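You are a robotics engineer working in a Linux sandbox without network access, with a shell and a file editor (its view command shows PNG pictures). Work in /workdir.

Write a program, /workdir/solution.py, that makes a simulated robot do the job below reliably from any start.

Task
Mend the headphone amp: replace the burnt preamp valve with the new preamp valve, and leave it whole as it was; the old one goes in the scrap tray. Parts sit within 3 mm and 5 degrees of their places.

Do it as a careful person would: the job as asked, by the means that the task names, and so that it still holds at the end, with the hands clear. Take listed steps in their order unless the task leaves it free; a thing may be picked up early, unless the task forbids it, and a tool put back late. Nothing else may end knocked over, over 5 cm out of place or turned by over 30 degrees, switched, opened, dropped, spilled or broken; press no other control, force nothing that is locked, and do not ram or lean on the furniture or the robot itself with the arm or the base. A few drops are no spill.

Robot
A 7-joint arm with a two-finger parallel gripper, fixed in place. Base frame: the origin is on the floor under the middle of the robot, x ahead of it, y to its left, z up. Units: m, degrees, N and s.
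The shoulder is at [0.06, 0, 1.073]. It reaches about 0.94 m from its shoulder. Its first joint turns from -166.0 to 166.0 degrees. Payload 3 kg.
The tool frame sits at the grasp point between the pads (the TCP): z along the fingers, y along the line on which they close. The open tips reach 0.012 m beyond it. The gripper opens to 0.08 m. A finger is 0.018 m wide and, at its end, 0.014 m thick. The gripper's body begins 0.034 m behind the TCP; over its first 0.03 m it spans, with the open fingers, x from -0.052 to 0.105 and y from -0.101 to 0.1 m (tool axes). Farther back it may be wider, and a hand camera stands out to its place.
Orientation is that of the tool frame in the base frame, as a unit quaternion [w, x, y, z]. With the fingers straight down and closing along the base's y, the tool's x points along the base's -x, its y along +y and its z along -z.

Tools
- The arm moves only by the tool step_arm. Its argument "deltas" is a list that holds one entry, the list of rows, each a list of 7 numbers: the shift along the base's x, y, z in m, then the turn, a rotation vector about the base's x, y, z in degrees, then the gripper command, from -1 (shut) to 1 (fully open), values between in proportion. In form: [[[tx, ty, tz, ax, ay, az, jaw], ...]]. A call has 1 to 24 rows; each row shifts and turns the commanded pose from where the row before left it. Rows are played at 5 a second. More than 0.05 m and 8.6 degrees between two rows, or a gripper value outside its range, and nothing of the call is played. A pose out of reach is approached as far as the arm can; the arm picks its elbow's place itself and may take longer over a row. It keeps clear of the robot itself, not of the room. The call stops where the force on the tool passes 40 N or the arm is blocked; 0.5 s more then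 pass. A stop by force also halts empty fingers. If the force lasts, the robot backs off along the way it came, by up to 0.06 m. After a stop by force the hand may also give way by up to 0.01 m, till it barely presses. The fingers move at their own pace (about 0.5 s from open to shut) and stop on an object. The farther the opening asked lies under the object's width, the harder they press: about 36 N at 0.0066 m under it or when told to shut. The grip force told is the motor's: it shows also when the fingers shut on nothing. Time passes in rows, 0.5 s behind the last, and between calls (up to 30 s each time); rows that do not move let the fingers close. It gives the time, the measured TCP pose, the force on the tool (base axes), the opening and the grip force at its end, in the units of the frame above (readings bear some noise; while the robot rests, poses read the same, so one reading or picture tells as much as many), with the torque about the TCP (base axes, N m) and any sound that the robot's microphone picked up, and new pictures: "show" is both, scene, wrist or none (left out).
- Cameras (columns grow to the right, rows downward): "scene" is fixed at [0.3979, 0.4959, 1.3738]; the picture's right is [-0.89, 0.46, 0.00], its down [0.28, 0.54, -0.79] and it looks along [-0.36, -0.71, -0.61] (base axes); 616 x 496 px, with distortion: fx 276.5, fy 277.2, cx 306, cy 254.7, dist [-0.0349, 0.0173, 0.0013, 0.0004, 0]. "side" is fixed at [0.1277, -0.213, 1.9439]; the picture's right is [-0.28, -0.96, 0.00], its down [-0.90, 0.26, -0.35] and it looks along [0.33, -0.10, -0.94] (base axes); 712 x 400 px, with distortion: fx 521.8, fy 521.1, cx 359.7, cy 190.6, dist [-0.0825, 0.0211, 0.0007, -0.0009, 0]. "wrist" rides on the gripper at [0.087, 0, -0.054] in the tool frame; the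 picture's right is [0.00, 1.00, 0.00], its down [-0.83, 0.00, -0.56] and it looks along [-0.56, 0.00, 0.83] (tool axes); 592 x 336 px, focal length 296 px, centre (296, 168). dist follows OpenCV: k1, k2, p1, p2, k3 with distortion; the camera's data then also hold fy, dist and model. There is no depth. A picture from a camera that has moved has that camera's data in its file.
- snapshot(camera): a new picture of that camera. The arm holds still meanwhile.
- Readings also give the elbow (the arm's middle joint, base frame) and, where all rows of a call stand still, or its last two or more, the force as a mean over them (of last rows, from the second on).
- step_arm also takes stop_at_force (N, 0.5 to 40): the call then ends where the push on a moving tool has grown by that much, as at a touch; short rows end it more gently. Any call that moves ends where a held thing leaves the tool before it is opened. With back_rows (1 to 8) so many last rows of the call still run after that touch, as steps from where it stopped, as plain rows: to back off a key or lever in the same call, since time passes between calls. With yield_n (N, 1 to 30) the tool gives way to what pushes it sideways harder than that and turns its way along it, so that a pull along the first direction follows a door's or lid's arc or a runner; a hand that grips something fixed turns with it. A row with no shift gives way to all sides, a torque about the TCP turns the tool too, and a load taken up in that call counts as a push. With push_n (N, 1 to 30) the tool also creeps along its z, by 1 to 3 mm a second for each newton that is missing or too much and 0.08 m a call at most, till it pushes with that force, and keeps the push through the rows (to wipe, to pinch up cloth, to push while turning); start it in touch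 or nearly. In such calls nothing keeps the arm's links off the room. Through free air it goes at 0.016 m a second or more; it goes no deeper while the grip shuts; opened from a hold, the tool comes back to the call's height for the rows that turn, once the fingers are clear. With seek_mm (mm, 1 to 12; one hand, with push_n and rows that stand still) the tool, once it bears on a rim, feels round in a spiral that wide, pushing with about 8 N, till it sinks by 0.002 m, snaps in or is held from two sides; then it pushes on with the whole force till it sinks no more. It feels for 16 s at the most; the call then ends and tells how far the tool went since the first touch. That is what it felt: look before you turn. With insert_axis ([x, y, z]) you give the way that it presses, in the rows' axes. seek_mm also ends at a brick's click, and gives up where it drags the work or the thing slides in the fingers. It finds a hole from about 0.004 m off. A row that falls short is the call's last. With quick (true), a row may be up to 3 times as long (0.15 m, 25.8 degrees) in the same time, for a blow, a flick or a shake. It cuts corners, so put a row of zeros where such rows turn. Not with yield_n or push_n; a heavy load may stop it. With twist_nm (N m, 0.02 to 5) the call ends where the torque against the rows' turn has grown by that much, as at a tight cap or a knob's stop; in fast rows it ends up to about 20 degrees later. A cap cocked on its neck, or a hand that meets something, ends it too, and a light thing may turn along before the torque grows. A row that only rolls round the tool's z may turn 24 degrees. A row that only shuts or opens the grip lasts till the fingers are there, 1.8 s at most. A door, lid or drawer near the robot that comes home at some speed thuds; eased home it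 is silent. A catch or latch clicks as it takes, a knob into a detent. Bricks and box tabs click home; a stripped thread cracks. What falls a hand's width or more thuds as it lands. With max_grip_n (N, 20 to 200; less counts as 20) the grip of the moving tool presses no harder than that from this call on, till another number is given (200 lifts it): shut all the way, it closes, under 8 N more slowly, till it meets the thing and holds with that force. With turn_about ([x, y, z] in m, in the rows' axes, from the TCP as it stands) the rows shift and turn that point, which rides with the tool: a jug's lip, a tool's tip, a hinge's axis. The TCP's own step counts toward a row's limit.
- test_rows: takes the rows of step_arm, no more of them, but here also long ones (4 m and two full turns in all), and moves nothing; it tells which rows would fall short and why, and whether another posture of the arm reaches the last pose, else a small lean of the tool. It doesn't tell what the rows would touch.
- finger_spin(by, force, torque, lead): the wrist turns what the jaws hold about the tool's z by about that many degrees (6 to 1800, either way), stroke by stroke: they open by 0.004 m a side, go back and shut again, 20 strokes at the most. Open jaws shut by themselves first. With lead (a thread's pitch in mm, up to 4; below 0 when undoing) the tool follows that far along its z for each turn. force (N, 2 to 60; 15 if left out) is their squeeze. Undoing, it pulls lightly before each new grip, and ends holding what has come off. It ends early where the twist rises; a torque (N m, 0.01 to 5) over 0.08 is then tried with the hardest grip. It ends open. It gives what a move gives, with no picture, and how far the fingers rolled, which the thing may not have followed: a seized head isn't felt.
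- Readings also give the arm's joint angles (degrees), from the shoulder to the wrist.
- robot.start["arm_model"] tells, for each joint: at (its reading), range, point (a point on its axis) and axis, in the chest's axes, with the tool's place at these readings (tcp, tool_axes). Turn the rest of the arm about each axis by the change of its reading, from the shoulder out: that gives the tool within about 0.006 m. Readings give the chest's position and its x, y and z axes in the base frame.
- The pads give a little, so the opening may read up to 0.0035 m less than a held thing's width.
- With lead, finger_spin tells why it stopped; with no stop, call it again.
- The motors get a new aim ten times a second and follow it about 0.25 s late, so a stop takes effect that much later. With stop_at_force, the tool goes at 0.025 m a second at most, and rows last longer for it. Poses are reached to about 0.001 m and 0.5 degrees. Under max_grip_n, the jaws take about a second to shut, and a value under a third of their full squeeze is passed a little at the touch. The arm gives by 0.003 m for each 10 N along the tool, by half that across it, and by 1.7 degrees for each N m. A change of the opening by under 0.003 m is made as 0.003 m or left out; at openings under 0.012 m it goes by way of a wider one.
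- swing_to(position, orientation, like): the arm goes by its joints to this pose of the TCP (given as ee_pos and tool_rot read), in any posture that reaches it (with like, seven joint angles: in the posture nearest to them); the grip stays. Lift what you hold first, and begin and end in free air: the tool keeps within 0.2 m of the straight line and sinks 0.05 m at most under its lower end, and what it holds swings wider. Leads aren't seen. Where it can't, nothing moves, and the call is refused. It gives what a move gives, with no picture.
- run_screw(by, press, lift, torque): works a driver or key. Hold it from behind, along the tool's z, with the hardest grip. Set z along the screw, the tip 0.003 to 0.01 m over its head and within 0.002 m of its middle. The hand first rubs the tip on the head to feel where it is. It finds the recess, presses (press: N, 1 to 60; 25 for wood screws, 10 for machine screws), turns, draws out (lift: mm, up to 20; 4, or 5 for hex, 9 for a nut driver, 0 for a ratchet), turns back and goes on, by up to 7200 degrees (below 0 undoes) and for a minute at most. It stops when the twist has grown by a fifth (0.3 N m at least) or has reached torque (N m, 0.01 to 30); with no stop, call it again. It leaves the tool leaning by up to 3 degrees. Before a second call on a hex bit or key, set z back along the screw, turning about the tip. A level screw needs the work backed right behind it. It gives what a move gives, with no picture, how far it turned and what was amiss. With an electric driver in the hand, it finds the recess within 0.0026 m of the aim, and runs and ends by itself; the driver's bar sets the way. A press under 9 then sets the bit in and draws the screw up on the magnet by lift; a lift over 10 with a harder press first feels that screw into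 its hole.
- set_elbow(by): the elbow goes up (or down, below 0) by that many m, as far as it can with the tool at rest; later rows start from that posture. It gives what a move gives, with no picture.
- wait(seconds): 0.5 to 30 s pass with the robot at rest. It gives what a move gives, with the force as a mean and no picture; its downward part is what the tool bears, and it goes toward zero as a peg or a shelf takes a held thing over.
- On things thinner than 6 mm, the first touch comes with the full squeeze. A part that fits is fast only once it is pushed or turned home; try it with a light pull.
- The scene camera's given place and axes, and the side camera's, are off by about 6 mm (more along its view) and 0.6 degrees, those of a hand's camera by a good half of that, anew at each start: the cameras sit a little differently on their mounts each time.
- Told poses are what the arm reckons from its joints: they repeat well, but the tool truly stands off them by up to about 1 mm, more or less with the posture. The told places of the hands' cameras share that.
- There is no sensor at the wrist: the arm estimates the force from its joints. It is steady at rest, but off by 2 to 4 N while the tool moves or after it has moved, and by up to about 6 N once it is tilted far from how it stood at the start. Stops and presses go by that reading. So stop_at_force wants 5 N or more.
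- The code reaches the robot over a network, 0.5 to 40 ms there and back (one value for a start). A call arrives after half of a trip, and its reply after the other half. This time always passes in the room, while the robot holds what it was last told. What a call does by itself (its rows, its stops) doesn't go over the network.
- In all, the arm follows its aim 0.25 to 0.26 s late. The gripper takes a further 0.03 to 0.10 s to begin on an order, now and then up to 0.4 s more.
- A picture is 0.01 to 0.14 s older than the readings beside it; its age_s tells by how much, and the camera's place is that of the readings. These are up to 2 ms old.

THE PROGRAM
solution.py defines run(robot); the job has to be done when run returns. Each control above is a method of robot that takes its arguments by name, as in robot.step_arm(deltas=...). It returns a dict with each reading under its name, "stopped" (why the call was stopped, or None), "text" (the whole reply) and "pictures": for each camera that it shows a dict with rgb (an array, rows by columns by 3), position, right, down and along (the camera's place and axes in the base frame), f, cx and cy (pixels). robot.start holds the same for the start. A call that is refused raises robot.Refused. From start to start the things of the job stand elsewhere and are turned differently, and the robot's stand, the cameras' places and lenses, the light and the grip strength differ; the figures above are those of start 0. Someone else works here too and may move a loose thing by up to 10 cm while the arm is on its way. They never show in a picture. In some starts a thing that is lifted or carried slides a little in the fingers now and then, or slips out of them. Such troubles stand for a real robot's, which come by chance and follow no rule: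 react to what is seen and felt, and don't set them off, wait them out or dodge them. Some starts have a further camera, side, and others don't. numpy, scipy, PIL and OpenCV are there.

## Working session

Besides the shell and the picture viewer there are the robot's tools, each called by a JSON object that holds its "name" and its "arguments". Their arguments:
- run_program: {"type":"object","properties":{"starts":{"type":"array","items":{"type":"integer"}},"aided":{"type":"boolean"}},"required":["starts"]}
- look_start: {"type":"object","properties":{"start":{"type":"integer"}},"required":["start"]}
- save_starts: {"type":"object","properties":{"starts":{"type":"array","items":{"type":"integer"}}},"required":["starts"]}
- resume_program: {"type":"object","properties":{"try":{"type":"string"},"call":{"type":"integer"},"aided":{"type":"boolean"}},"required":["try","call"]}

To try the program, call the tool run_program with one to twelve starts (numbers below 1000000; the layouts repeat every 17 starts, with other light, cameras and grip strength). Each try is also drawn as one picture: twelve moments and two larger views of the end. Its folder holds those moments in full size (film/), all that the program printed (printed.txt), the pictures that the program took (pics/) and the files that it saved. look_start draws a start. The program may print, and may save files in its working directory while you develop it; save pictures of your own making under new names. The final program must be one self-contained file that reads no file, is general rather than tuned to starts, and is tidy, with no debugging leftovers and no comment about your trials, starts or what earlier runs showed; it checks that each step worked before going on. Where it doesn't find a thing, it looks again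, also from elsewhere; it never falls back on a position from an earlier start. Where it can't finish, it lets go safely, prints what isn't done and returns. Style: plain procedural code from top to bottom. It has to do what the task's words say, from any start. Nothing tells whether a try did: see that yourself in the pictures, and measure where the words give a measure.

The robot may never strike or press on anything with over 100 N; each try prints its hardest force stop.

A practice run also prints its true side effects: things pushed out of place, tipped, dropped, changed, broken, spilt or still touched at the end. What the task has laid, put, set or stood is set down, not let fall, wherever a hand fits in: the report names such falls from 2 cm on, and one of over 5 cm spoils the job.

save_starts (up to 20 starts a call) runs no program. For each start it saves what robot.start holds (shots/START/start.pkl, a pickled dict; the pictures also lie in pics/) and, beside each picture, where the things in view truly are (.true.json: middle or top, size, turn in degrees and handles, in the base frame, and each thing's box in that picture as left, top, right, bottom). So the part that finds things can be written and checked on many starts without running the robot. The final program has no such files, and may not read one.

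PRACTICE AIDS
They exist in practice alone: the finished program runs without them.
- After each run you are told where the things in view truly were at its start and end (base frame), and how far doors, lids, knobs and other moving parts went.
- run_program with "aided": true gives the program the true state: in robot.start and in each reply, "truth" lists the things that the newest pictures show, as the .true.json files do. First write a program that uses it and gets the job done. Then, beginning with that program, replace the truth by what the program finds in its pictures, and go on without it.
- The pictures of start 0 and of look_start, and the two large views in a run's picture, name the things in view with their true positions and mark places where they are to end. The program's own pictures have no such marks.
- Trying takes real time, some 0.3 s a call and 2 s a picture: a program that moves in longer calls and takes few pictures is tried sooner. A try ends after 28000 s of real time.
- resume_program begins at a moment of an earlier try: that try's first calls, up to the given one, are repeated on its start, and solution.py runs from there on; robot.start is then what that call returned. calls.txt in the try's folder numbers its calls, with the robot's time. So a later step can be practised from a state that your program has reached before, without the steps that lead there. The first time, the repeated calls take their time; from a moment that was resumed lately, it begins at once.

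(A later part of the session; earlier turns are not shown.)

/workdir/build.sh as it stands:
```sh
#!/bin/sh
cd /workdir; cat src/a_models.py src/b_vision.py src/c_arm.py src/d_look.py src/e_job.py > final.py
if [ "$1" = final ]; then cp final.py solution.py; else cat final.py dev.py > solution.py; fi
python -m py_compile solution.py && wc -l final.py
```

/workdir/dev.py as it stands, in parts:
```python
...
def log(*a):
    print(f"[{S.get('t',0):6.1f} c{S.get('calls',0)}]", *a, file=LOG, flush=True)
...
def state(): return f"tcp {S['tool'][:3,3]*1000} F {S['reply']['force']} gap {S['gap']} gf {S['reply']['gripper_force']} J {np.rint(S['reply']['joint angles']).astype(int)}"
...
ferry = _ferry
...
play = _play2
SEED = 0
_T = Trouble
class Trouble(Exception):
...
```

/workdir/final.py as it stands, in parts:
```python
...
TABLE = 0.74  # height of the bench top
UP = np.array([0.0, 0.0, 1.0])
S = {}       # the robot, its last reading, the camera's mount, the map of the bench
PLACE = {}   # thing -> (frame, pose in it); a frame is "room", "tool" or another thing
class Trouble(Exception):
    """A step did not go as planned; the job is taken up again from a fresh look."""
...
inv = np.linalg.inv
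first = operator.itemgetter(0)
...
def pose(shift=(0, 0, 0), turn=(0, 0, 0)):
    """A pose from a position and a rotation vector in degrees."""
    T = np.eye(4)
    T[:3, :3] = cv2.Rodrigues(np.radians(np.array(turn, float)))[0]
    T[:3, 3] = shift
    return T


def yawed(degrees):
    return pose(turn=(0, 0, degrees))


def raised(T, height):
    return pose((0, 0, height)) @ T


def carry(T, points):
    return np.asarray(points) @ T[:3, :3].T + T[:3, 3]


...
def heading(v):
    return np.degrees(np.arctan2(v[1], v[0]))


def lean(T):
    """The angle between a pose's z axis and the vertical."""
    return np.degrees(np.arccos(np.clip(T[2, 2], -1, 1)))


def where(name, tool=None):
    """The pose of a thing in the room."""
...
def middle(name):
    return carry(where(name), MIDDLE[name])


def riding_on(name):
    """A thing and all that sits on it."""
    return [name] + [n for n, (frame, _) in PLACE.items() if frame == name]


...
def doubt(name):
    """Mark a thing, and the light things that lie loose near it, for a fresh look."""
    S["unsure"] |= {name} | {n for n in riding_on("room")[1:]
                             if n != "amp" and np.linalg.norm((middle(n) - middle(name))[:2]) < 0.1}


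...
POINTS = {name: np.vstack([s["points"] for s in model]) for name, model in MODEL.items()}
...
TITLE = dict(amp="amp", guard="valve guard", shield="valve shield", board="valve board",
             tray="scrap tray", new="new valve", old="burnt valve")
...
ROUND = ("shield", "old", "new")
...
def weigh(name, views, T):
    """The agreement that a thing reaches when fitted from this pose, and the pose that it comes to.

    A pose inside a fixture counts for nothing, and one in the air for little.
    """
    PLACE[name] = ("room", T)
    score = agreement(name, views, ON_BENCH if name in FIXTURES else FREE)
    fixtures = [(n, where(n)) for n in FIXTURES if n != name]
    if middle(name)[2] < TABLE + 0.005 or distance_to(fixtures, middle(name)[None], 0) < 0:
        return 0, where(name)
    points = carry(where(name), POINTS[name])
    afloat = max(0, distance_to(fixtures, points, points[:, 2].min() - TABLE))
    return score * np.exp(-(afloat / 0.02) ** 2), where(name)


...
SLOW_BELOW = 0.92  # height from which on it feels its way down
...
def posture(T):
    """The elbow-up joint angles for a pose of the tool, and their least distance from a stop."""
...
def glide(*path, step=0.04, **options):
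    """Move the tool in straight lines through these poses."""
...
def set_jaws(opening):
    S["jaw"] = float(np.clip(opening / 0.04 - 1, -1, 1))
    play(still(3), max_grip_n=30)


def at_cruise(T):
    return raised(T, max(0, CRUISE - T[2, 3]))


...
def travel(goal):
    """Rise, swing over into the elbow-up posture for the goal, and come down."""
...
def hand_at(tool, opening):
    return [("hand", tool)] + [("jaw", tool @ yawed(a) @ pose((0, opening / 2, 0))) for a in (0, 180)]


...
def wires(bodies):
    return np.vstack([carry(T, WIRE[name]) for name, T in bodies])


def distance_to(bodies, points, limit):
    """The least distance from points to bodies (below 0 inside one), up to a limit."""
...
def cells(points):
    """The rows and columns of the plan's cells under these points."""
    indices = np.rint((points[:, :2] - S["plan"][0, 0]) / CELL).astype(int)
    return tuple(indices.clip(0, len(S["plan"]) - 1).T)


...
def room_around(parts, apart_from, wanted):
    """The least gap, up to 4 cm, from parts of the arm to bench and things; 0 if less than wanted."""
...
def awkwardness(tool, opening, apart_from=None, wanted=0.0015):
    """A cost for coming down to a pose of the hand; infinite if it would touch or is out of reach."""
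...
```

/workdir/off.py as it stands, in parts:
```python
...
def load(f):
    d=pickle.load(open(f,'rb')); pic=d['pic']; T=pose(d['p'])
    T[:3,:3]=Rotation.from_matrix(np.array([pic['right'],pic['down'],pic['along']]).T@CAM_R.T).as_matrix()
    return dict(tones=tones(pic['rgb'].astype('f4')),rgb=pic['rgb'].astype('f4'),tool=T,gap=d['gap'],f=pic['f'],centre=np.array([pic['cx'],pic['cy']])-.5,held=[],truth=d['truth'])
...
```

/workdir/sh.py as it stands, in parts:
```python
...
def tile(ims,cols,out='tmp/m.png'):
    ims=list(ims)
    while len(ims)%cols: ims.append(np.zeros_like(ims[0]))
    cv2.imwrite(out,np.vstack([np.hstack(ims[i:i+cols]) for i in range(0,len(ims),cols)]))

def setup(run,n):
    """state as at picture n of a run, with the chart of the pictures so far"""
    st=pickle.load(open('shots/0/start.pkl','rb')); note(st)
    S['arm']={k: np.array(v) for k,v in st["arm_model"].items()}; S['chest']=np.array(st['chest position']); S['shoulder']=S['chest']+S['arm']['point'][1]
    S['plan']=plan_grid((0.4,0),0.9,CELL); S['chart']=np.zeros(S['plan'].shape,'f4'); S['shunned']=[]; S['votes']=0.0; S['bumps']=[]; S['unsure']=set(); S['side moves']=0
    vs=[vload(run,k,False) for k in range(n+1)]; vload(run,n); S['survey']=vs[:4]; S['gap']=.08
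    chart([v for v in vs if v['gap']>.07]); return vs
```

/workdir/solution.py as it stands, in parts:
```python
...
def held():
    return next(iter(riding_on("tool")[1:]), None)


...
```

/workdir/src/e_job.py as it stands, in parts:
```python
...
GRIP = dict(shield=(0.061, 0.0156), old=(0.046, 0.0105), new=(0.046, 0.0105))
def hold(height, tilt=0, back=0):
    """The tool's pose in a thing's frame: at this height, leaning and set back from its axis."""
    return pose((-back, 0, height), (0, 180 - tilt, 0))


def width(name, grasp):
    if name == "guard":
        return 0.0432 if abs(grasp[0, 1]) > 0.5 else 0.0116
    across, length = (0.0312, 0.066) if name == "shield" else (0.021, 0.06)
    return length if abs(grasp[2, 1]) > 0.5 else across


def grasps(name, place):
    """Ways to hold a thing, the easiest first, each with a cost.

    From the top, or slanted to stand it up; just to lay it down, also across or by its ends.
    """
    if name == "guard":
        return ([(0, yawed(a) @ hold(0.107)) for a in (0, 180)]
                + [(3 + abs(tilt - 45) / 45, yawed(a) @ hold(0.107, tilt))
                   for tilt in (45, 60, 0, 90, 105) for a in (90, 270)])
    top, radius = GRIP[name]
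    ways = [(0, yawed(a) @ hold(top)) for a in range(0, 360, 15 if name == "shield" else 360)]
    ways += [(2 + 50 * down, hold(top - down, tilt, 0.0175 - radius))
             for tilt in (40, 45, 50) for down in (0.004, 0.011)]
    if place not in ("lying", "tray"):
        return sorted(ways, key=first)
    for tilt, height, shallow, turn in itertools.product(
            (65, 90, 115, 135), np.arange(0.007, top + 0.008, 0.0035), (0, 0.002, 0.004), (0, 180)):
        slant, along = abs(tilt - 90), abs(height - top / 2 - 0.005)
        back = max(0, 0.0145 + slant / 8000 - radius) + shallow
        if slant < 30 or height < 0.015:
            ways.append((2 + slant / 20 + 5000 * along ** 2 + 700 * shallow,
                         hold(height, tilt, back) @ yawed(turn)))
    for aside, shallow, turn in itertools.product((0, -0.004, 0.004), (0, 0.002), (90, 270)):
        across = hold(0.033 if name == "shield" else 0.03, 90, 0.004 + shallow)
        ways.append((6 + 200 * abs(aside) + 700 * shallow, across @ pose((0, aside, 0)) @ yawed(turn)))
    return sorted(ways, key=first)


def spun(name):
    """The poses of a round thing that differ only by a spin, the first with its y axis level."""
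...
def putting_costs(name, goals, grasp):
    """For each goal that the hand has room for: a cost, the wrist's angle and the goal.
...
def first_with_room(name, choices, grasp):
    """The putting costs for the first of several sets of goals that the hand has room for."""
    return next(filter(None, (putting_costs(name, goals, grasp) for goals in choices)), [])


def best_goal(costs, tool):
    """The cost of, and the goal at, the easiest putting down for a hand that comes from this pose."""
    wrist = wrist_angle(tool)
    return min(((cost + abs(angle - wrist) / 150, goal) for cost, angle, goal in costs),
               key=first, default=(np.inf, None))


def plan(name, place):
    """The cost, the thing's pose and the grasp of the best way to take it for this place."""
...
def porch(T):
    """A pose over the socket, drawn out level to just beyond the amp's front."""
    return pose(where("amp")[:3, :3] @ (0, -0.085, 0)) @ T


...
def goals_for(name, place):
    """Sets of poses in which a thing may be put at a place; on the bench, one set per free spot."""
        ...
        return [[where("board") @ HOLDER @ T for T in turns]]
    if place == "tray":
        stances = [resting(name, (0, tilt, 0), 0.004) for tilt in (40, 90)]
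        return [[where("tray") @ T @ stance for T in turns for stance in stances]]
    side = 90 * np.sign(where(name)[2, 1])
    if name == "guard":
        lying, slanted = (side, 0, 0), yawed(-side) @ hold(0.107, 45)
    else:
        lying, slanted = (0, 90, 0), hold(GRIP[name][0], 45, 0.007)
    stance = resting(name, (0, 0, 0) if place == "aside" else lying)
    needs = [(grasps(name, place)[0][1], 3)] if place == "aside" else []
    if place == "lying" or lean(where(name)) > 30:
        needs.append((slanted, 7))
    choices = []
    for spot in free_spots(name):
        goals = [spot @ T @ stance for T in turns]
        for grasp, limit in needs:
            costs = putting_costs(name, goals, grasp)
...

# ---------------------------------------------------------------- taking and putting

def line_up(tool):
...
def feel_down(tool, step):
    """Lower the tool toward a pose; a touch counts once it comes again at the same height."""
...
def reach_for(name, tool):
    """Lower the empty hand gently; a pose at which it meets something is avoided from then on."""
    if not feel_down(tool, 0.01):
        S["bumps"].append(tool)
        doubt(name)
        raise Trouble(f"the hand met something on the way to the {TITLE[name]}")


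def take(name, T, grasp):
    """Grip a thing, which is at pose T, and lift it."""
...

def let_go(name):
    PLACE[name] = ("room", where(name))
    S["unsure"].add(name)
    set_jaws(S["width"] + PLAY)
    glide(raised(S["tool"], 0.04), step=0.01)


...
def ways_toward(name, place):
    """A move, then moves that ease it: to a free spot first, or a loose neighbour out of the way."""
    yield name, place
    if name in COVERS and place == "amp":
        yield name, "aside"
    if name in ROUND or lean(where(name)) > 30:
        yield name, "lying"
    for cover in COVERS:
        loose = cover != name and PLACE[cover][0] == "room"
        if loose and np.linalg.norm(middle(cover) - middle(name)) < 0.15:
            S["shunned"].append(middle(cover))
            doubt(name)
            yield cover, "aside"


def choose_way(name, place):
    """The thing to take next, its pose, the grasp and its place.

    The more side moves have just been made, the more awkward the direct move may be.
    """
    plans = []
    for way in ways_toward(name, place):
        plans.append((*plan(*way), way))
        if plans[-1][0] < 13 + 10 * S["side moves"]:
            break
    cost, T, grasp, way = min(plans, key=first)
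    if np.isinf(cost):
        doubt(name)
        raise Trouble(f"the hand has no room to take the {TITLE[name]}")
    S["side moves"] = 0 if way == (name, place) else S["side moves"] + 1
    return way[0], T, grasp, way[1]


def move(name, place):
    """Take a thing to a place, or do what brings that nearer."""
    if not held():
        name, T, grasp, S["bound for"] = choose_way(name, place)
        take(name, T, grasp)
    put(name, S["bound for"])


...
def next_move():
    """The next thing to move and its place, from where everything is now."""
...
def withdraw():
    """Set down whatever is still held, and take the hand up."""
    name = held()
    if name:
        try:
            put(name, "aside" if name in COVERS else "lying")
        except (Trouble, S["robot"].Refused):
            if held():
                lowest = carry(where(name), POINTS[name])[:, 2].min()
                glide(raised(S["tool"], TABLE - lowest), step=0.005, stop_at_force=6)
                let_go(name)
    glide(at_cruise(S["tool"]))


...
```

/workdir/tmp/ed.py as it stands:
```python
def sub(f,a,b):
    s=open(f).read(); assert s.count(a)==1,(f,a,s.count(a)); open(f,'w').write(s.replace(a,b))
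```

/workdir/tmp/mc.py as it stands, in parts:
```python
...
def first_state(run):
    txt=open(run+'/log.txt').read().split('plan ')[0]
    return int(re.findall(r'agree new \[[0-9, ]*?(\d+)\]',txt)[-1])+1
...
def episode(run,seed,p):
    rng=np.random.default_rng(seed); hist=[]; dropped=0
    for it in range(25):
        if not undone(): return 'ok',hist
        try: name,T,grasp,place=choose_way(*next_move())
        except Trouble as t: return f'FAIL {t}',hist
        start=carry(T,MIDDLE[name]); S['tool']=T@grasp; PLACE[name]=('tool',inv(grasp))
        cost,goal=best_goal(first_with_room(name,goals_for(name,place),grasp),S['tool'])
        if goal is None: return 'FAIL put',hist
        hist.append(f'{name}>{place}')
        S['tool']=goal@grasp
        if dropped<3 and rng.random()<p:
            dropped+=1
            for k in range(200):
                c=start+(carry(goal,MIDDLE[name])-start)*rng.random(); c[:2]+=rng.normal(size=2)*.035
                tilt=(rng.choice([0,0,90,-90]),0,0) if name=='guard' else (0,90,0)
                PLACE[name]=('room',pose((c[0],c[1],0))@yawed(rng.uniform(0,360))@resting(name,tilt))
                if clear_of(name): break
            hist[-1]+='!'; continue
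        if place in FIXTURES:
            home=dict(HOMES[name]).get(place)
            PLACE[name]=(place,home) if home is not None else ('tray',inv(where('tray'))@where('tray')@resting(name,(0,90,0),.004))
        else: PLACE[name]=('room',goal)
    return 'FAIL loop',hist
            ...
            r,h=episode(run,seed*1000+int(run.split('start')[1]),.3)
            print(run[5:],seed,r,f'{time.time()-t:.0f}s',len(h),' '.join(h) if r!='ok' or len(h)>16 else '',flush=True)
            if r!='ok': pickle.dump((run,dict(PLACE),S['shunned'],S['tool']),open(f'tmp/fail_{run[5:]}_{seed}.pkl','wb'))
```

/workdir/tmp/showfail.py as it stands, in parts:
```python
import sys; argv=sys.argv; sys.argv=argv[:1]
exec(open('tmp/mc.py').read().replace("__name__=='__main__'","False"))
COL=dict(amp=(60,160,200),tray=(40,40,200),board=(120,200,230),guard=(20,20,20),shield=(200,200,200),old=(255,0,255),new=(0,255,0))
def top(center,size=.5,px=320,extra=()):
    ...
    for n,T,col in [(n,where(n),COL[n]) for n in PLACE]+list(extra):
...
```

View /workdir/tmp/m.png

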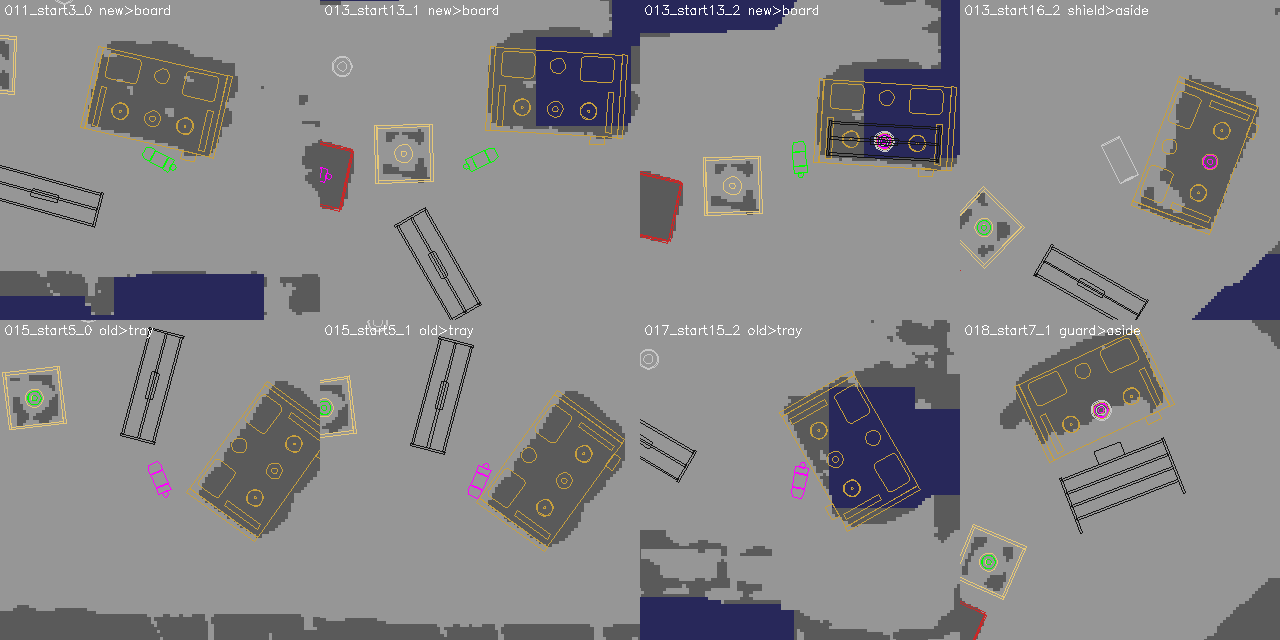

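```bash
cd /workdir && cat > tmp/d2.py <<'EOF'
import sys; sys.argv=sys.argv[:1]
exec(open('tmp/showfail.py').read())
ims=[]
for run in ('runs/013_start14','runs/021_start26'):
  setup(run,first_state(run))
  for it in range(3):
    name,place=next_move()
    c,T,g=plan(name,place); print(run,it,'direct',c, middle(name).round(3), round(heading(where(name)[:3,2])))
    for cost,grasp in grasps(name,place)[1:]:
        picks=sorted(awkwardness(T@grasp,.029,name) for T in spun(name)); puts=putting_costs(name,goals_for(name,place)[0],grasp)
        print('   ',round(cost,1),round(180-lean(grasp)),np.round(picks[:2],1),np.round(sorted(p[0] for p in puts)[:3],1))
    name,T,grasp,place=choose_way(name,place); S['tool']=T@grasp; PLACE[name]=('tool',inv(grasp))
    cost,goal=best_goal(first_with_room(name,goals_for(name,place),grasp),S['tool']); PLACE[name]=('room',goal); print('  ->',place)
    ims.append(top(middle(name),.7,400,[(n,T,(255,255,0)) for n,T in hand_at(goal@grasp,.03)]))
    if place=='board': break
tile(ims,3)
EOF
OMP_NUM_THREADS=1 python tmp/d2.py
```

```text
runs/013_start14 0 direct inf [0.45 0.41 0.76] -45
    2.2 40 [inf inf] [2.3]
    2.2 45 [inf inf] [2.6]
    2.2 50 [inf inf] []
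    2.5 40 [inf inf] [3.5]
    2.5 45 [inf inf] [4.5]
    2.5 50 [inf inf] []
  -> lying
runs/013_start14 1 direct inf [0.32 0.38 0.75] -15
    2.2 40 [inf inf] [2.3]
    2.2 45 [inf inf] [2.6]
    2.2 50 [4.3 inf] []
    2.5 40 [inf inf] [3.5]
    2.5 45 [inf inf] [4.5]
    2.5 50 [inf inf] []
  -> lying
runs/013_start14 2 direct inf [0.32 0.38 0.75] -15
    2.2 40 [inf inf] [2.3]
    2.2 45 [inf inf] [2.6]
    2.2 50 [4.3 inf] []
    2.5 40 [inf inf] [3.5]
    2.5 45 [inf inf] [4.5]
    2.5 50 [inf inf] []
  -> lying
runs/021_start26 0 direct inf [0.58 0.34 0.76] 43
    2.2 40 [inf inf] [0.3 0.4 0.4]
    2.2 45 [inf inf] [0.6 0.7 0.7]
    2.2 50 [inf inf] [2.9 3.  3. ]
    2.5 40 [inf inf] [0.6 0.7 0.7]
    2.5 45 [inf inf] [2.6 2.6 2.6]
    2.5 50 [inf inf] []
  -> lying
runs/021_start26 1 direct 7.044335894410666 [0.48 0.24 0.75] 45
    2.2 40 [3.7 inf] [0.3 0.4 0.4]
    2.2 45 [3.9 inf] [0.6 0.7 0.7]
    2.2 50 [ 4. inf] [2.9 3.  3. ]
    2.5 40 [3.7 inf] [0.6 0.7 0.7]
    2.5 45 [3.9 inf] [2.6 2.6 2.6]
    2.5 50 [ 4. inf] []
  -> board
```

View /workdir/tmp/m.png

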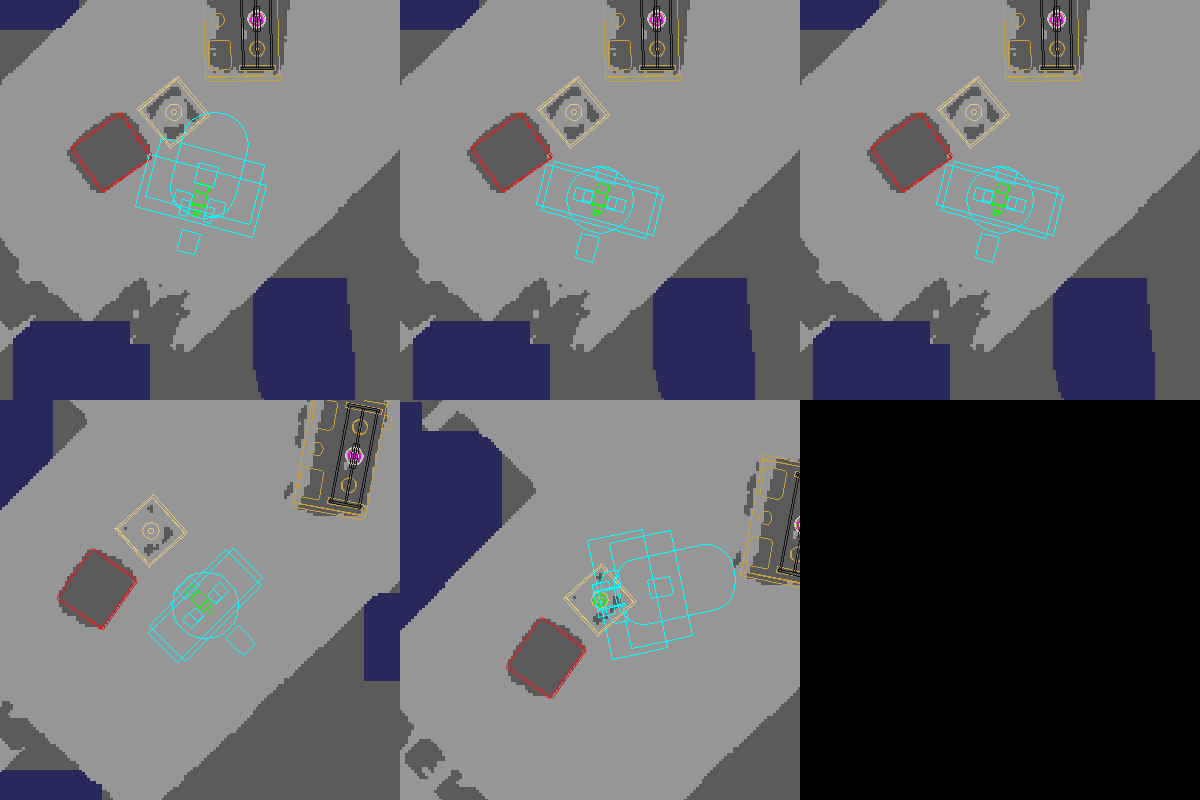

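```bash
cd /workdir && cat > tmp/e2.py <<'EOF'
import sys; sys.path.insert(0, 'tmp')
from ed import sub
A, B, C, D, E = ['src/' + n + '.py' for n in ('a_models', 'b_vision', 'c_arm', 'd_look', 'e_job')]
sub(A, '''def riding_on(name):''', '''def over_bench(name):
    """The height of a thing's lowest point over the bench."""
    return carry(where(name), POINTS[name])[:, 2].min() - TABLE


def riding_on(name):''')
sub(B, '''    points = carry(where(name), POINTS[name])
    afloat = max(0, distance_to(fixtures, points, points[:, 2].min() - TABLE))
    return score * np.exp(-(afloat / 0.02) ** 2), where(name)
''', '''    afloat = max(0, distance_to(fixtures, carry(where(name), POINTS[name]), over_bench(name)))
    return score * np.exp(-(afloat / 0.02) ** 2), raised(where(name), max(0, -over_bench(name)))
''')
sub(E, '''                lowest = carry(where(name), POINTS[name])[:, 2].min()
                glide(raised(S["tool"], TABLE - lowest), step=0.005, stop_at_force=6)
''', '''                glide(raised(S["tool"], -over_bench(name)), step=0.005, stop_at_force=6)
''')
sub(E, '''        lying, slanted = (0, 90, 0), hold(GRIP[name][0], 45, 0.007)
''', '''        lying, slanted = (0, 90, 0), slanted_hold(name, 40, 0.011)
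''')
sub(E, '''    ways += [(2 + 50 * down, hold(top - down, tilt, 0.0175 - radius))
             for tilt in (40, 45, 50) for down in (0.004, 0.011)]
''', '''    ways += [(2 + 50 * down, slanted_hold(name, tilt, down))
             for tilt in (40, 45, 50) for down in (0.004, 0.011)]
''')
sub(E, '''def width(name, grasp):''', '''def slanted_hold(name, tilt, down):
    """A hold on a round part that keeps the hand off the bench whether the part lies or stands."""
    top, radius = GRIP[name]
    return hold(top - down, tilt, 0.0175 - radius)


def width(name, grasp):''')
sub(E, '''    if name in ROUND or lean(where(name)) > 30:
        yield name, "lying"
''', '''    if name in ROUND or lean(where(name)) > 30:
        S["shunned"] += [middle(name)] * (S["side moves"] > 0)
        yield name, "lying"
''')
sub(E, '''    """The thing to take next, its pose, the grasp and its place.
''', '''    """The best plan, with its thing and place, for this move or for a side move that eases it.
''')
sub(E, '''    cost, T, grasp, way = min(plans, key=first)
    if np.isinf(cost):
        doubt(name)
        raise Trouble(f"the hand has no room to take the {TITLE[name]}")
    S["side moves"] = 0 if way == (name, place) else S["side moves"] + 1
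    return way[0], T, grasp, way[1]
''', '''    cost, T, grasp, way = min(plans, key=first)
    S["side moves"] = 0 if way == (name, place) else S["side moves"] + 1
    return cost, T, grasp, way
''')
sub(E, '''        name, T, grasp, S["bound for"] = choose_way(name, place)
        take(name, T, grasp)
''', '''        cost, T, grasp, (name, S["bound for"]) = choose_way(name, place)
        if np.isinf(cost):
            return slide_clear(name)
        take(name, T, grasp)
''')
sub(E, '''# ---------------------------------------------------------------- taking and putting
''', '''def slides(name):
    """Level shifts that take a thing past the others to the bare bench, the roomiest first."""
    others = [(n, where(n)) for n in PLACE if n != name]
    points, found = wires([(name, where(name))]), []
    for bearing, length in itertools.product(range(0, 360, 15), (0.06, 0.1)):
        shift = carry(yawed(bearing), (length, 0, 0))
        rooms = [distance_to(others, points + share * shift, 0.1) for share in np.linspace(0, 1, 9)]
        if min(rooms) > min(rooms[0], 0.004) - 0.002 and S["bare"][cells(points + shift)].all():
            found.append((length / 3 - rooms[-1], shift))
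    return [shift for _, shift in sorted(found, key=first)]


def pinches(name):
    """Poses and openings of the hand that straddle a round thing at any angle, the easiest first."""
    found = []
    for height, yaw, tilt in itertools.product((0.014, 0.026, 0.036, 0.048), range(0, 360, 15),
                                               range(-45, 46, 15)):
        tool = pose(carry(where(name), (0, 0, height))) @ yawed(yaw) @ hold(0, tilt)
        dip = TABLE + over_bench(name) + 0.003 - wires(hand_at(tool, 0.08))[:, 2].min()
        tool = raised(tool, max(dip, 0))
        skew = abs(tool[:3, 1] @ where(name)[:3, 2])
        opening = min(0.08, 0.012 + 2 * GRIP[name][1] + 0.07 * skew)
        cost = awkwardness(tool, opening) + 2 * skew + 60 * abs(height - 0.031)
        if np.isfinite(cost):
            found.append((cost, tool, opening))
    return sorted(found, key=first)


def plan_slide(name):
    """The hand's pose, opening and last pose for sliding a round thing out of a tight spot."""
    if name in ROUND and PLACE[name][0] == "room":
        for (_, tool, opening), shift in itertools.product(pinches(name)[:20], slides(name)[:8]):
            end = pose(shift - over_bench(name) * UP) @ tool
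            if (np.isfinite(awkwardness(end, opening, name))
                    and np.isfinite(awkwardness(pose(shift / 2) @ tool, opening, name))):
                return tool, opening, end
    doubt(name)
    raise Trouble(f"the hand has no room to take the {TITLE[name]}")


# ---------------------------------------------------------------- taking and putting
''')
sub(E, '''def let_go(name):''', '''def slide_clear(name):
    """Pinch a thing that can't be taken properly where it lies, and slide it into the open."""
    tool, opening, end = plan_slide(name)
    S["jaw"] = 1.0
    travel(raised(tool, SLOW_BELOW - tool[2, 3]))
    set_jaws(opening)
    reach_for(name, tool)
    set_jaws(0)
    if S["gap"] > 0.005:
        glide(raised(end, (tool - end)[2, 3] + 0.002), step=0.005, stop_at_force=12)
        feel_down(raised(S["tool"], (end - S["tool"])[2, 3]), 0.005)
        PLACE[name] = ("room", S["tool"] @ inv(tool) @ where(name))
    doubt(name)
    set_jaws(opening)
    glide(raised(S["tool"], 0.04), step=0.01)


def let_go(name):''')
sub('tmp/mc.py', '''        try: name,T,grasp,place=choose_way(*next_move())
        except Trouble as t: return f'FAIL {t}',hist
''', '''        cost,T,grasp,(name,place)=choose_way(*next_move())
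        if np.isinf(cost):
            try: tool,op,end=plan_slide(name)
            except Trouble as t: return f'FAIL {t}',hist
            PLACE[name]=('room',end@inv(tool)@where(name)); hist.append(f'{name}~slide'); continue
''')
sub('tmp/mc.py', "if r!='ok' or len(h)>16 else", "if r!='ok' or len(h)>16 or '~' in ''.join(h) else")
EOF
python tmp/e2.py && ./build.sh && cat > tmp/d3.py <<'EOF'
import sys; files=sys.argv[1:]; sys.argv=sys.argv[:1]
exec(open('tmp/showfail.py').read())
ims=[]
for f in files:
    run,P,sh,tool=pickle.load(open(f,'rb')); setup(run,first_state(run)); PLACE.clear(); PLACE.update(P); S['shunned']=sh
    name,place=next_move(); t=time.time(); ex=[]
    try:
        tool,op,end=plan_slide(name); print(f,name,'tilt',round(180-lean(tool)),'open',round(op,3),'skew',round(abs(tool[:3,1]@where(name)[:3,2]),2),'cost',round(awkwardness(tool,op),1),(end-tool)[:3,3],f'{time.time()-t:.0f}s')
        ex=[(n,T,(255,255,0)) for n,T in hand_at(tool,op)[1:]]+[(name,end@inv(tool)@where(name),(0,255,255))]
    except Trouble as e: print(f,e,len(pinches(name)) if name in ROUND else '',len(slides(name)))
    im=top(middle(name),.3,320,ex); cv2.putText(im,f[9:-4]+' '+name+'>'+place,(4,14),0,.42,(255,255,255)); ims.append(im)
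tile(ims,4)
EOF
OMP_NUM_THREADS=1 python tmp/d3.py tmp/fail_*.pkl
```

```text
1549 final.py
tmp/fail_011_start3_0.pkl the hand has no room to take the new valve 0 22
tmp/fail_013_start13_1.pkl new tilt 15 open 0.039 skew 0.09 cost 3.3 [-0.07 -0.07  0.  ] 3s
tmp/fail_013_start13_2.pkl new tilt 30 open 0.056 skew 0.33 cost 3.5 [-0.1  -0.03  0.  ] 3s
tmp/fail_013_start16_2.pkl the hand has no room to take the valve shield 0 25
tmp/fail_015_start5_0.pkl the hand has no room to take the burnt valve 0 26
tmp/fail_015_start5_1.pkl the hand has no room to take the burnt valve 0 21
tmp/fail_017_start15_2.pkl old tilt 15 open 0.08 skew 0.76 cost 3.3 [-0.07  0.07  0.  ] 3s
tmp/fail_018_start7_1.pkl the hand has no room to take the valve guard  23
```

View /workdir/tmp/m.png

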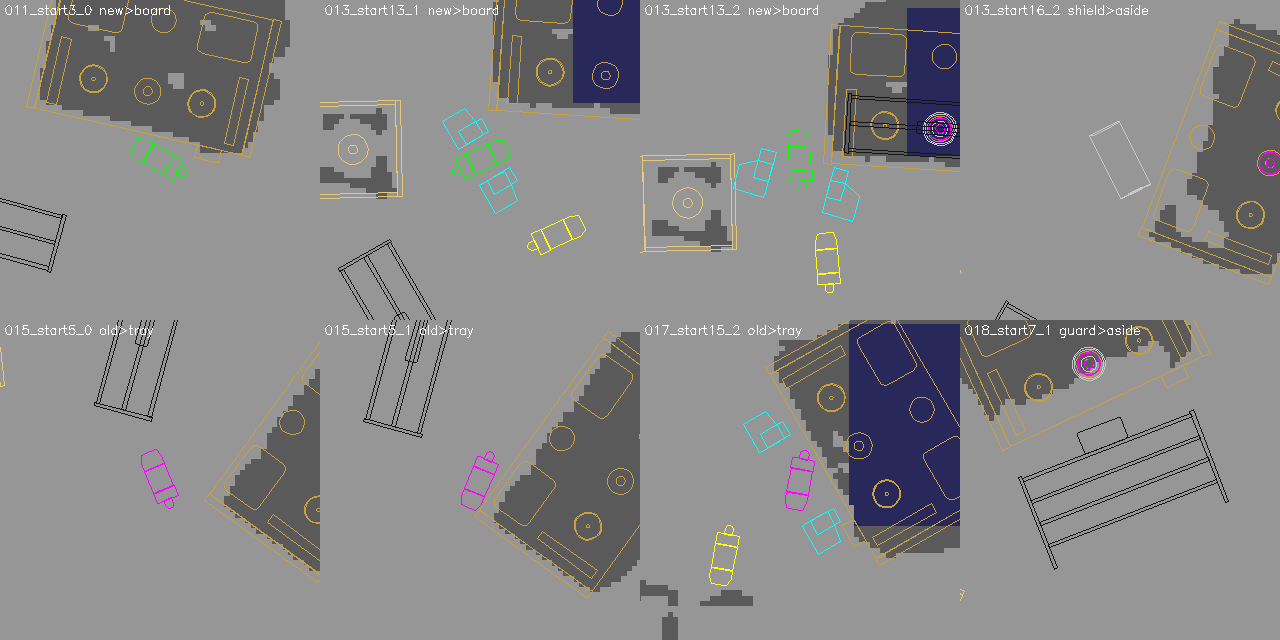

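```bash
cd /workdir && cat > tmp/d4.py <<'EOF'
import sys; files=sys.argv[1:]; sys.argv=sys.argv[:1]
exec(open('tmp/showfail.py').read())
import collections
for f in files:
    run,P,sh,tool=pickle.load(open(f,'rb')); setup(run,first_state(run)); PLACE.clear(); PLACE.update(P); S['shunned']=sh
    name,place=next_move()
    if name=='guard': continue
    g=PLACE.pop('guard'); print(f,'without guard: pinches',len(pinches(name)),'plan',plan(name,'lying')[0])
    why=collections.Counter(); best=[]
    for height, yaw, tilt in itertools.product((0.014, 0.026, 0.036, 0.048), range(0, 360, 15), range(-45, 46, 15)):
        tool = pose(carry(where(name), (0, 0, height))) @ yawed(yaw) @ hold(0, tilt)
        dip = TABLE + over_bench(name) + 0.003 - wires(hand_at(tool, 0.08))[:, 2].min()
        tool = raised(tool, max(dip, 0))
        skew = abs(tool[:3, 1] @ where(name)[:3, 2])
        opening = min(0.08, 0.012 + 2 * GRIP[name][1] + 0.07 * skew)
        parts=hand_at(tool,opening)
        a=room_around(parts[:1],None,.0015); b=room_around(parts[1:],name,.0015); c=room_around(parts[1:],None,.0015)
        k='body' if not a else 'jaw-other' if not b else 'jaw-self' if not c else 'reach/down'
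        why[k]+=1
        if a: best.append((k,height,yaw,tilt,round(skew,2),round(distance_to([(name,where(name))],wires(parts[1:]),.02),4),round(posture(tool)[1])))
    print(why); print(best[:14])
EOF
OMP_NUM_THREADS=1 python tmp/d4.py tmp/fail_011_start3_0.pkl tmp/fail_013_start16_2.pkl tmp/fail_015_start5_*.pkl | sed 's/np.float64//g'
```

```text
tmp/fail_011_start3_0.pkl without guard: pinches 1 plan inf
Counter({'body': 626, 'jaw-other': 42, 'jaw-self': 3, 'reach/down': 1})
[('jaw-other', 0.014, 0, 30, (0.87), (0.0013), 60), ('jaw-other', 0.014, 0, 45, (0.87), (0.0161), 60), ('jaw-other', 0.014, 15, 30, (0.72), (0.0091), 59), ('jaw-other', 0.014, 15, 45, (0.72), 0.02, 60), ('jaw-other', 0.014, 30, 45, (0.51), 0.02, 56), ('jaw-other', 0.014, 150, -45, (1.0), (-0.0015), 39), ('jaw-self', 0.014, 165, -45, (0.97), (-0.0015), 59), ('jaw-other', 0.014, 180, -45, (0.87), (0.0012), 58), ('jaw-other', 0.014, 195, -45, (0.72), (0.009), 56), ('jaw-other', 0.014, 330, 30, (1.0), (-0.0016), 45), ('jaw-other', 0.014, 330, 45, (1.0), (0.0107), 42), ('jaw-self', 0.014, 345, 15, (0.97), (-0.0012), 50), ('jaw-self', 0.014, 345, 30, (0.97), (-0.0016), 53), ('reach/down', 0.014, 345, 45, (0.97), (0.0118), 57)]
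tmp/fail_013_start16_2.pkl without guard: pinches 0 plan inf
Counter({'body': 606, 'reach/down': 32, 'jaw-self': 22, 'jaw-other': 12})
[('reach/down', 0.014, 45, -45, (0.32), (0.0107), 0), ('reach/down', 0.014, 60, -45, (0.56), (0.0091), 0), ('jaw-self', 0.014, 75, -45, (0.75), (-0.0007), 0), ('jaw-self', 0.014, 90, -45, (0.9), (-0.0098), 20), ('jaw-self', 0.014, 90, -30, (0.9), (-0.0097), 32), ('jaw-self', 0.014, 105, -45, (0.98), (-0.0106), 33), ('jaw-self', 0.014, 105, -30, (0.98), (-0.0107), 38), ('reach/down', 0.014, 225, 30, (0.32), (0.0109), 0), ('reach/down', 0.014, 225, 45, (0.32), (0.0183), 0), ('reach/down', 0.014, 240, 0, (0.56), (0.0123), -15), ('reach/down', 0.014, 240, 15, (0.56), (0.0117), -9), ('reach/down', 0.014, 240, 30, (0.56), (0.0096), 0), ('reach/down', 0.014, 240, 45, (0.56), (0.0193), 0), ('reach/down', 0.014, 255, 0, (0.75), (0.0036), 0)]
tmp/fail_015_start5_0.pkl without guard: pinches 63 plan 8.789526933027195
Counter({'body': 489, 'reach/down': 131, 'jaw-self': 35, 'jaw-other': 17})
[('reach/down', 0.014, 45, -45, (0.39), (0.0136), 49), ('reach/down', 0.014, 45, -30, (0.39), (0.0139), 43), ('reach/down', 0.014, 60, -45, (0.62), (0.012), 44), ('reach/down', 0.014, 60, -30, (0.62), (0.0142), 40), ('reach/down', 0.014, 60, -15, (0.62), (0.0144), 36), ('reach/down', 0.014, 75, -45, (0.8), (0.0068), 39), ('jaw-self', 0.014, 90, -45, (0.93), (-0.0006), 36), ('jaw-self', 0.014, 105, -45, (0.99), (-0.0016), 34), ('jaw-self', 0.014, 120, -45, (0.99), (-0.0013), 26), ('jaw-self', 0.014, 135, -45, (0.92), (-0.0009), 4), ('jaw-self', 0.014, 135, -30, (0.92), (-0.0007), 12), ('jaw-self', 0.014, 135, -15, (0.92), (-0.0005), 34), ('jaw-other', 0.014, 150, -45, (0.79), (0.0059), -28), ('jaw-other', 0.014, 150, -30, (0.79), (0.0053), -4)]
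tmp/fail_015_start5_1.pkl without guard: pinches 4 plan inf
Counter({'body': 626, 'jaw-other': 34, 'reach/down': 10, 'jaw-self': 2})
[('jaw-other', 0.014, 45, -45, (0.93), (-0.0008), 60), ('jaw-other', 0.014, 60, -45, (0.99), (-0.0013), 54), ('jaw-other', 0.014, 75, -45, (0.99), (-0.0016), 49), ('jaw-other', 0.014, 90, -45, (0.92), (-0.0002), 45), ('jaw-other', 0.014, 225, 45, (0.93), (0.0134), -2), ('jaw-other', 0.014, 240, 45, (0.99), (0.0108), -3), ('jaw-other', 0.014, 255, 45, (0.99), (0.0115), -3), ('jaw-other', 0.014, 270, 45, (0.92), (0.0156), -2), ('jaw-other', 0.014, 285, 45, (0.79), 0.02, 2), ('jaw-other', 0.026, 45, -45, (0.93), (0.009), 57), ('reach/down', 0.026, 60, -45, (0.99), (0.0091), 52), ('jaw-other', 0.026, 75, -45, (0.99), (0.0091), 47), ('jaw-other', 0.026, 90, -45, (0.92), (0.0085), 43), ('jaw-other', 0.026, 225, 45, (0.93), (0.018), -1)]
```

```bash
cd /workdir && cat > tmp/d5.py <<'EOF'
import sys; files=sys.argv[1:]; sys.argv=sys.argv[:1]
exec(open('tmp/showfail.py').read())
import collections
for f in files:
    run,P,sh,tool=pickle.load(open(f,'rb')); setup(run,first_state(run)); PLACE.clear(); PLACE.update(P); S['shunned']=sh
    name,place=next_move()
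    g=PLACE.pop('guard'); print(f, 'amp yaw',heading(where('amp')[:3,0]), middle(name))
    rows=[]
    for height, yaw, tilt in itertools.product((0.02,0.03,0.04), range(0, 360, 10), range(-40, 41, 10)):
        tool = pose(carry(where(name), (0, 0, height))) @ yawed(yaw) @ hold(0, tilt)
        dip = TABLE + over_bench(name) + 0.003 - wires(hand_at(tool, 0.08))[:, 2].min()
        tool = raised(tool, max(dip, 0))
        parts=hand_at(tool,.08)
        a=room_around(parts[:1],None,.0015); b=room_around(parts[1:],name,.0015); c=room_around(parts[1:],None,.0015)
        if a and b: rows.append((height,yaw,tilt,round(dip*1000),'self',round(1000*distance_to([(name,where(name))],wires(parts[1:]),.02)),'J',round(posture(tool)[1]),round(posture(at_cruise(tool))[1]), round(awkwardness(tool,.08),1)))
    for r in rows[:40]: print('  ',*r)
EOF
OMP_NUM_THREADS=1 python tmp/d5.py tmp/fail_011_start3_0.pkl tmp/fail_013_start16_2.pkl | sed 's/np.float64//g'
```

```text
tmp/fail_011_start3_0.pkl amp yaw -102.91064362171375 [ 0.39 -0.51  0.75]
   0.02 160 -40 8 self 4 J 58 24 inf
   0.02 340 10 6 self 4 J 51 60 inf
   0.02 340 20 7 self 4 J 47 54 3.3
   0.02 340 30 11 self 4 J 50 49 4.3
   0.02 340 40 27 self 7 J 57 47 6.6
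tmp/fail_013_start16_2.pkl amp yaw -20.66330477171398 [0.75 0.17 0.76]
   0.02 50 -40 3 self 15 J 0 0 inf
   0.02 60 -40 3 self 9 J 0 0 inf
   0.02 70 -40 3 self 3 J 0 0 inf
   0.02 80 -40 3 self -4 J 0 0 inf
   0.02 90 -40 3 self -6 J 28 44 inf
   0.02 90 -30 3 self -5 J 34 50 inf
   0.02 100 -40 3 self -6 J 34 57 inf
   0.02 100 -30 3 self -6 J 37 60 inf
   0.02 110 -40 3 self -6 J 38 63 inf
   0.02 230 30 6 self 15 J 0 0 inf
   0.02 230 40 22 self 20 J 0 0 inf
   0.02 240 10 1 self 12 J -11 -14 inf
   0.02 240 20 2 self 11 J -8 -15 inf
   0.02 240 30 6 self 10 J 0 0 inf
   0.02 240 40 22 self 15 J 0 0 inf
   0.02 250 10 1 self 6 J -13 -8 inf
   0.02 250 20 2 self 5 J -15 -9 inf
   0.02 250 30 6 self 3 J -15 0 inf
   0.02 250 40 22 self 11 J 0 0 inf
   0.02 260 10 1 self 0 J -4 1 inf
   0.02 260 20 2 self -1 J -9 -1 inf
   0.02 260 30 6 self -4 J -12 -1 inf
   0.02 260 40 22 self 6 J -10 0 inf
   0.02 270 10 1 self -6 J 5 10 inf
   0.02 270 20 2 self -6 J -2 7 inf
   0.02 270 30 6 self -6 J -7 5 inf
   0.02 270 40 22 self 1 J -9 4 inf
   0.02 280 20 2 self -6 J 5 15 inf
   0.02 280 30 6 self -6 J -2 11 inf
   0.02 280 40 22 self -4 J -6 8 inf
   0.02 290 40 22 self -6 J -3 13 inf
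   0.03 50 -40 3 self 15 J 0 0 inf
   0.03 60 -40 3 self 9 J 0 0 inf
   0.03 70 -40 3 self 3 J 0 0 inf
   0.03 80 -40 3 self 2 J 23 28 6.0
   0.03 90 -40 3 self 2 J 31 50 inf
   0.03 100 -40 3 self 1 J 36 60 inf
   0.03 100 -30 3 self 2 J 39 62 inf
   0.03 230 40 22 self 20 J 0 0 inf
   0.03 240 10 1 self 12 J -11 -14 inf
```

```bash
cd /workdir && cat > tmp/e3.py <<'EOF'
import sys; sys.path.insert(0, 'tmp')
from ed import sub
A, B, C, D, E = ['src/' + n + '.py' for n in ('a_models', 'b_vision', 'c_arm', 'd_look', 'e_job')]
sub(E, '''    for height, yaw, tilt in itertools.product((0.014, 0.026, 0.036, 0.048), range(0, 360, 15),
                                               range(-45, 46, 15)):
        tool = pose(carry(where(name), (0, 0, height))) @ yawed(yaw) @ hold(0, tilt)
        dip = TABLE + over_bench(name) + 0.003 - wires(hand_at(tool, 0.08))[:, 2].min()
        tool = raised(tool, max(dip, 0))
        skew = abs(tool[:3, 1] @ where(name)[:3, 2])
        opening = min(0.08, 0.012 + 2 * GRIP[name][1] + 0.07 * skew)
        cost = awkwardness(tool, opening) + 2 * skew + 60 * abs(height - 0.031)
        if np.isfinite(cost):
            found.append((cost, tool, opening))
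''', '''    for along, yaw, tilt in itertools.product((-0.014, -0.007, 0, 0.007, 0.014), range(0, 360, 8),
                                              range(-40, 31, 10)):
        tool = pose(middle(name) + along * axis) @ yawed(yaw) @ hold(0, tilt)
        sunk = TABLE + over_bench(name) - wires(hand_at(tool, 0.08))[:, 2].min()
        tool = raised(tool, max(sunk + 0.0025, 0))
        skew = abs(tool[:3, 1] @ axis)
        opening = min(0.08, 0.012 + 2 * GRIP[name][1] + 0.07 * skew)
        cost = awkwardness(tool, opening) + 2 * skew + 60 * abs(along)
        if np.isfinite(cost):
            found.append((cost, tool, opening))
''')
sub(E, '''    found = []
    for along''', '''    axis, found = where(name)[:3, 2], []
    for along''')
sub(E, '''        loose = cover != name and PLACE[cover][0] == "room"
        if loose and np.linalg.norm(middle(cover) - middle(name)) < 0.15:
''', '''        near = distance_to([(cover, where(cover))], middle(name)[None], 1) < 0.13
        if near and cover != name and PLACE[cover][0] == "room" and S["side moves"] < 3:
''')
EOF
python tmp/e3.py && ./build.sh && mkdir -p tmp/old && mv tmp/fail_* tmp/old/
export OMP_NUM_THREADS=1; (python tmp/mc.py 0 4 $(cat tmp/A) > tmp/mcA.txt 2>&1 & python tmp/mc.py 0 4 $(cat tmp/B) > tmp/mcB.txt 2>&1; wait); cat tmp/mcA.txt tmp/mcB.txt | awk 'NF>5'; cat tmp/mc[AB].txt | wc -l
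```

```text
1549 final.py
Still running in the background as job /tmp/bash_jobs.1000/14e61f05ac59 (pid 6856).
```

```bash
cd /workdir && cat /tmp/bash_jobs.1000/14e61f05ac59/stdout; OMP_NUM_THREADS=1 python tmp/d3.py tmp/fail_*.pkl
```

```text
1549 final.py
011_start0 0 ok 58s 19 new>lying new>board! new>lying new>board guard>aside shield>aside old>tray new>amp! guard>aside shield>aside new>lying new>board new>amp! shield>aside new>lying new>board new>amp shield>amp guard>amp
011_start3 0 ok 44s 15 new>board! new>lying! new>lying new>board guard>aside shield>aside old>tray new>amp! guard>aside new~slide new>lying new>board new>amp shield>amp guard>amp
015_start4 2 ok 59s 20 new>lying new>board! new>lying new>board guard>aside shield>aside! shield>lying shield>aside old>tray new>amp! guard>aside guard>aside guard>aside new~slide shield>aside new>lying new>board new>amp shield>amp guard>amp
015_start5 1 ok 43s 14 new>board! new>board! new>lying new>board guard>aside shield>aside old>tray! guard>aside guard>aside old~slide old>tray new>amp shield>amp guard>amp
013_start13 2 ok 46s 12 new>board! new~slide new>lying! new>lying! new>lying new>board guard>aside shield>aside old>tray new>amp shield>amp guard>amp
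013_start14 1 ok 35s 14 new>lying new>board guard>aside shield>aside old>tray new>amp! guard>aside new~slide guard>aside new>lying new>board new>amp shield>amp guard>amp
013_start14 3 ok 28s 12 new>lying new>board! new>board guard>aside shield>aside old>tray! old~slide old>tray! old>tray new>amp shield>amp guard>amp
017_start15 2 ok 29s 10 new>board guard>aside! shield>aside old>tray! guard>aside old~slide old>tray new>amp shield>amp guard>amp
013_start16 2 FAIL the hand has no room to take the valve shield 32s 5 new>lying new>board guard>aside! guard>aside shield>aside!
68
tmp/fail_013_start16_2.pkl the hand has no room to take the valve shield 2 25
```

View /workdir/tmp/m.png

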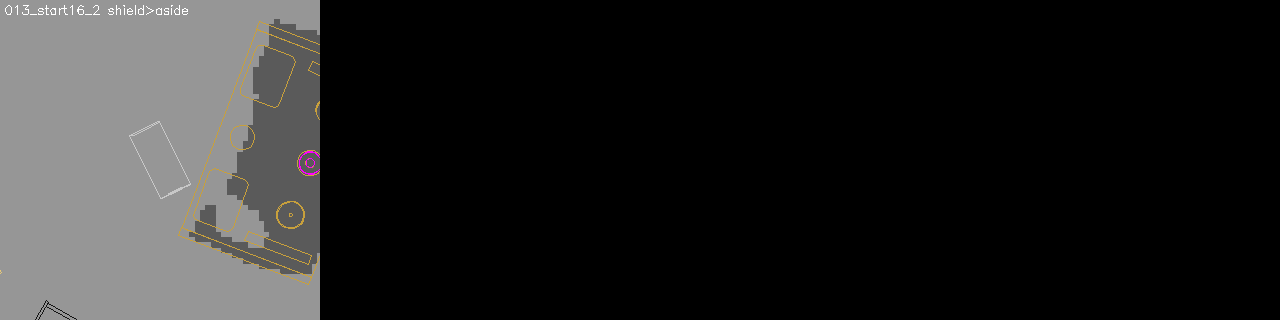

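```bash
cd /workdir && python - <<'EOF'
import sys; sys.path.insert(0, 'tmp')
from ed import sub
sub('src/e_job.py','itertools.product(pinches(name)[:20], slides(name)[:8])','itertools.product(pinches(name)[:10], slides(name))')
s=open('dev.py').read()
s=s.replace("SEED = 0\n", '''NEAR = {}
def _put2(name, place, f=put):
    if NEAR.get((name, place)):
        NEAR[name, place] -= 1; rng = S['rng']; S['drops'] = S.get('drops', 0) + 1
        amp = where('amp')
        if name == 'new':
            cost, goal = best_goal(first_with_room(name, goals_for(name, 'amp'), inv(PLACE[name][1])), S['tool'])
            ferry(porch(raised(goal @ inv(PLACE[name][1]), .016)))
        for _ in range(300):
            T = S['tool'].copy(); T[:3, 3] = 0
            T = pose(carry(amp, (rng.uniform(-.05, .03), -rng.uniform(.06, .075), 0))) @ yawed(rng.uniform(-90, 90)) @ T @ pose(turn=(0, rng.choice([-30, 30]) if name == 'shield' else rng.uniform(-12, 12), 0))
            T = raised(T, TABLE + .004 - carry(where(name, T), POINTS[name])[:, 2].min())
            if np.isfinite(awkwardness(T, .06, name, .004)) and distance_to([('amp', amp)], wires([(name, where(name, T))]), .01) > .003: break
        else: return f(name, place)
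        glide(raised(T, S['tool'][2, 3] - T[2, 3] + .0), step=.01); glide(T, step=.01, stop_at_force=8)
        PLACE[name] = ('room', where(name)); doubt(name); set_jaws(.06); glide(raised(S['tool'], .05), step=.01)
        S['force slide'] = name; log('DROP near', name); return
    f(name, place)
put = _put2
def _choose(name, place, f=choose_way):
    r = f(name, place)
    if S.get('force slide') == name and lean(where(name)) > 30:
        S['force slide'] = None
        log('  natural plan', r[0], 'amp frame', (inv(where('amp')) @ [*middle(name), 1])[:3] * 1000, round(heading((inv(where('amp')) @ where(name))[:3, 2])))
        if [p for p in pinches(name)]: return np.inf, None, None, (name, place)
    return r
choose_way = _choose
def _pinches(name, f=pinches):
    r = f(name); hard = [p for p in r if SKEW[0] < abs(p[1][:3, 1] @ where(name)[:3, 2]) < SKEW[1]]
    return hard or r
pinches = _pinches
SKEW = [0, 0]
def _ps(name, f=plan_slide):
    t = time.process_time(); tool, op, end = r = f(name)
    log('  plan slide', name, f'tilt {180 - lean(tool):.0f} open {op:.3f} skew {abs(tool[:3, 1] @ where(name)[:3, 2]):.2f}', (end - tool)[:3, 3] * 1000, f'{time.process_time() - t:.0f}s'); return r
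plan_slide = _ps
def _sj(o, f=set_jaws):
    f(o)
    if o == 0 and not held(): log('  shut', state())
set_jaws = _sj
def _sc(name, f=slide_clear):
    f(name); log('  slid, expect', middle(name) * 1000)
slide_clear = _sc
SEED = 0
''')
open('dev.py','w').write(s)
EOF
./build.sh && echo "NEAR.update({('old','tray'):1,('new','amp'):1,('shield','aside'):1}); SKEW[:]=[.45,.9]" >> solution.py
```

```text
1549 final.py
```

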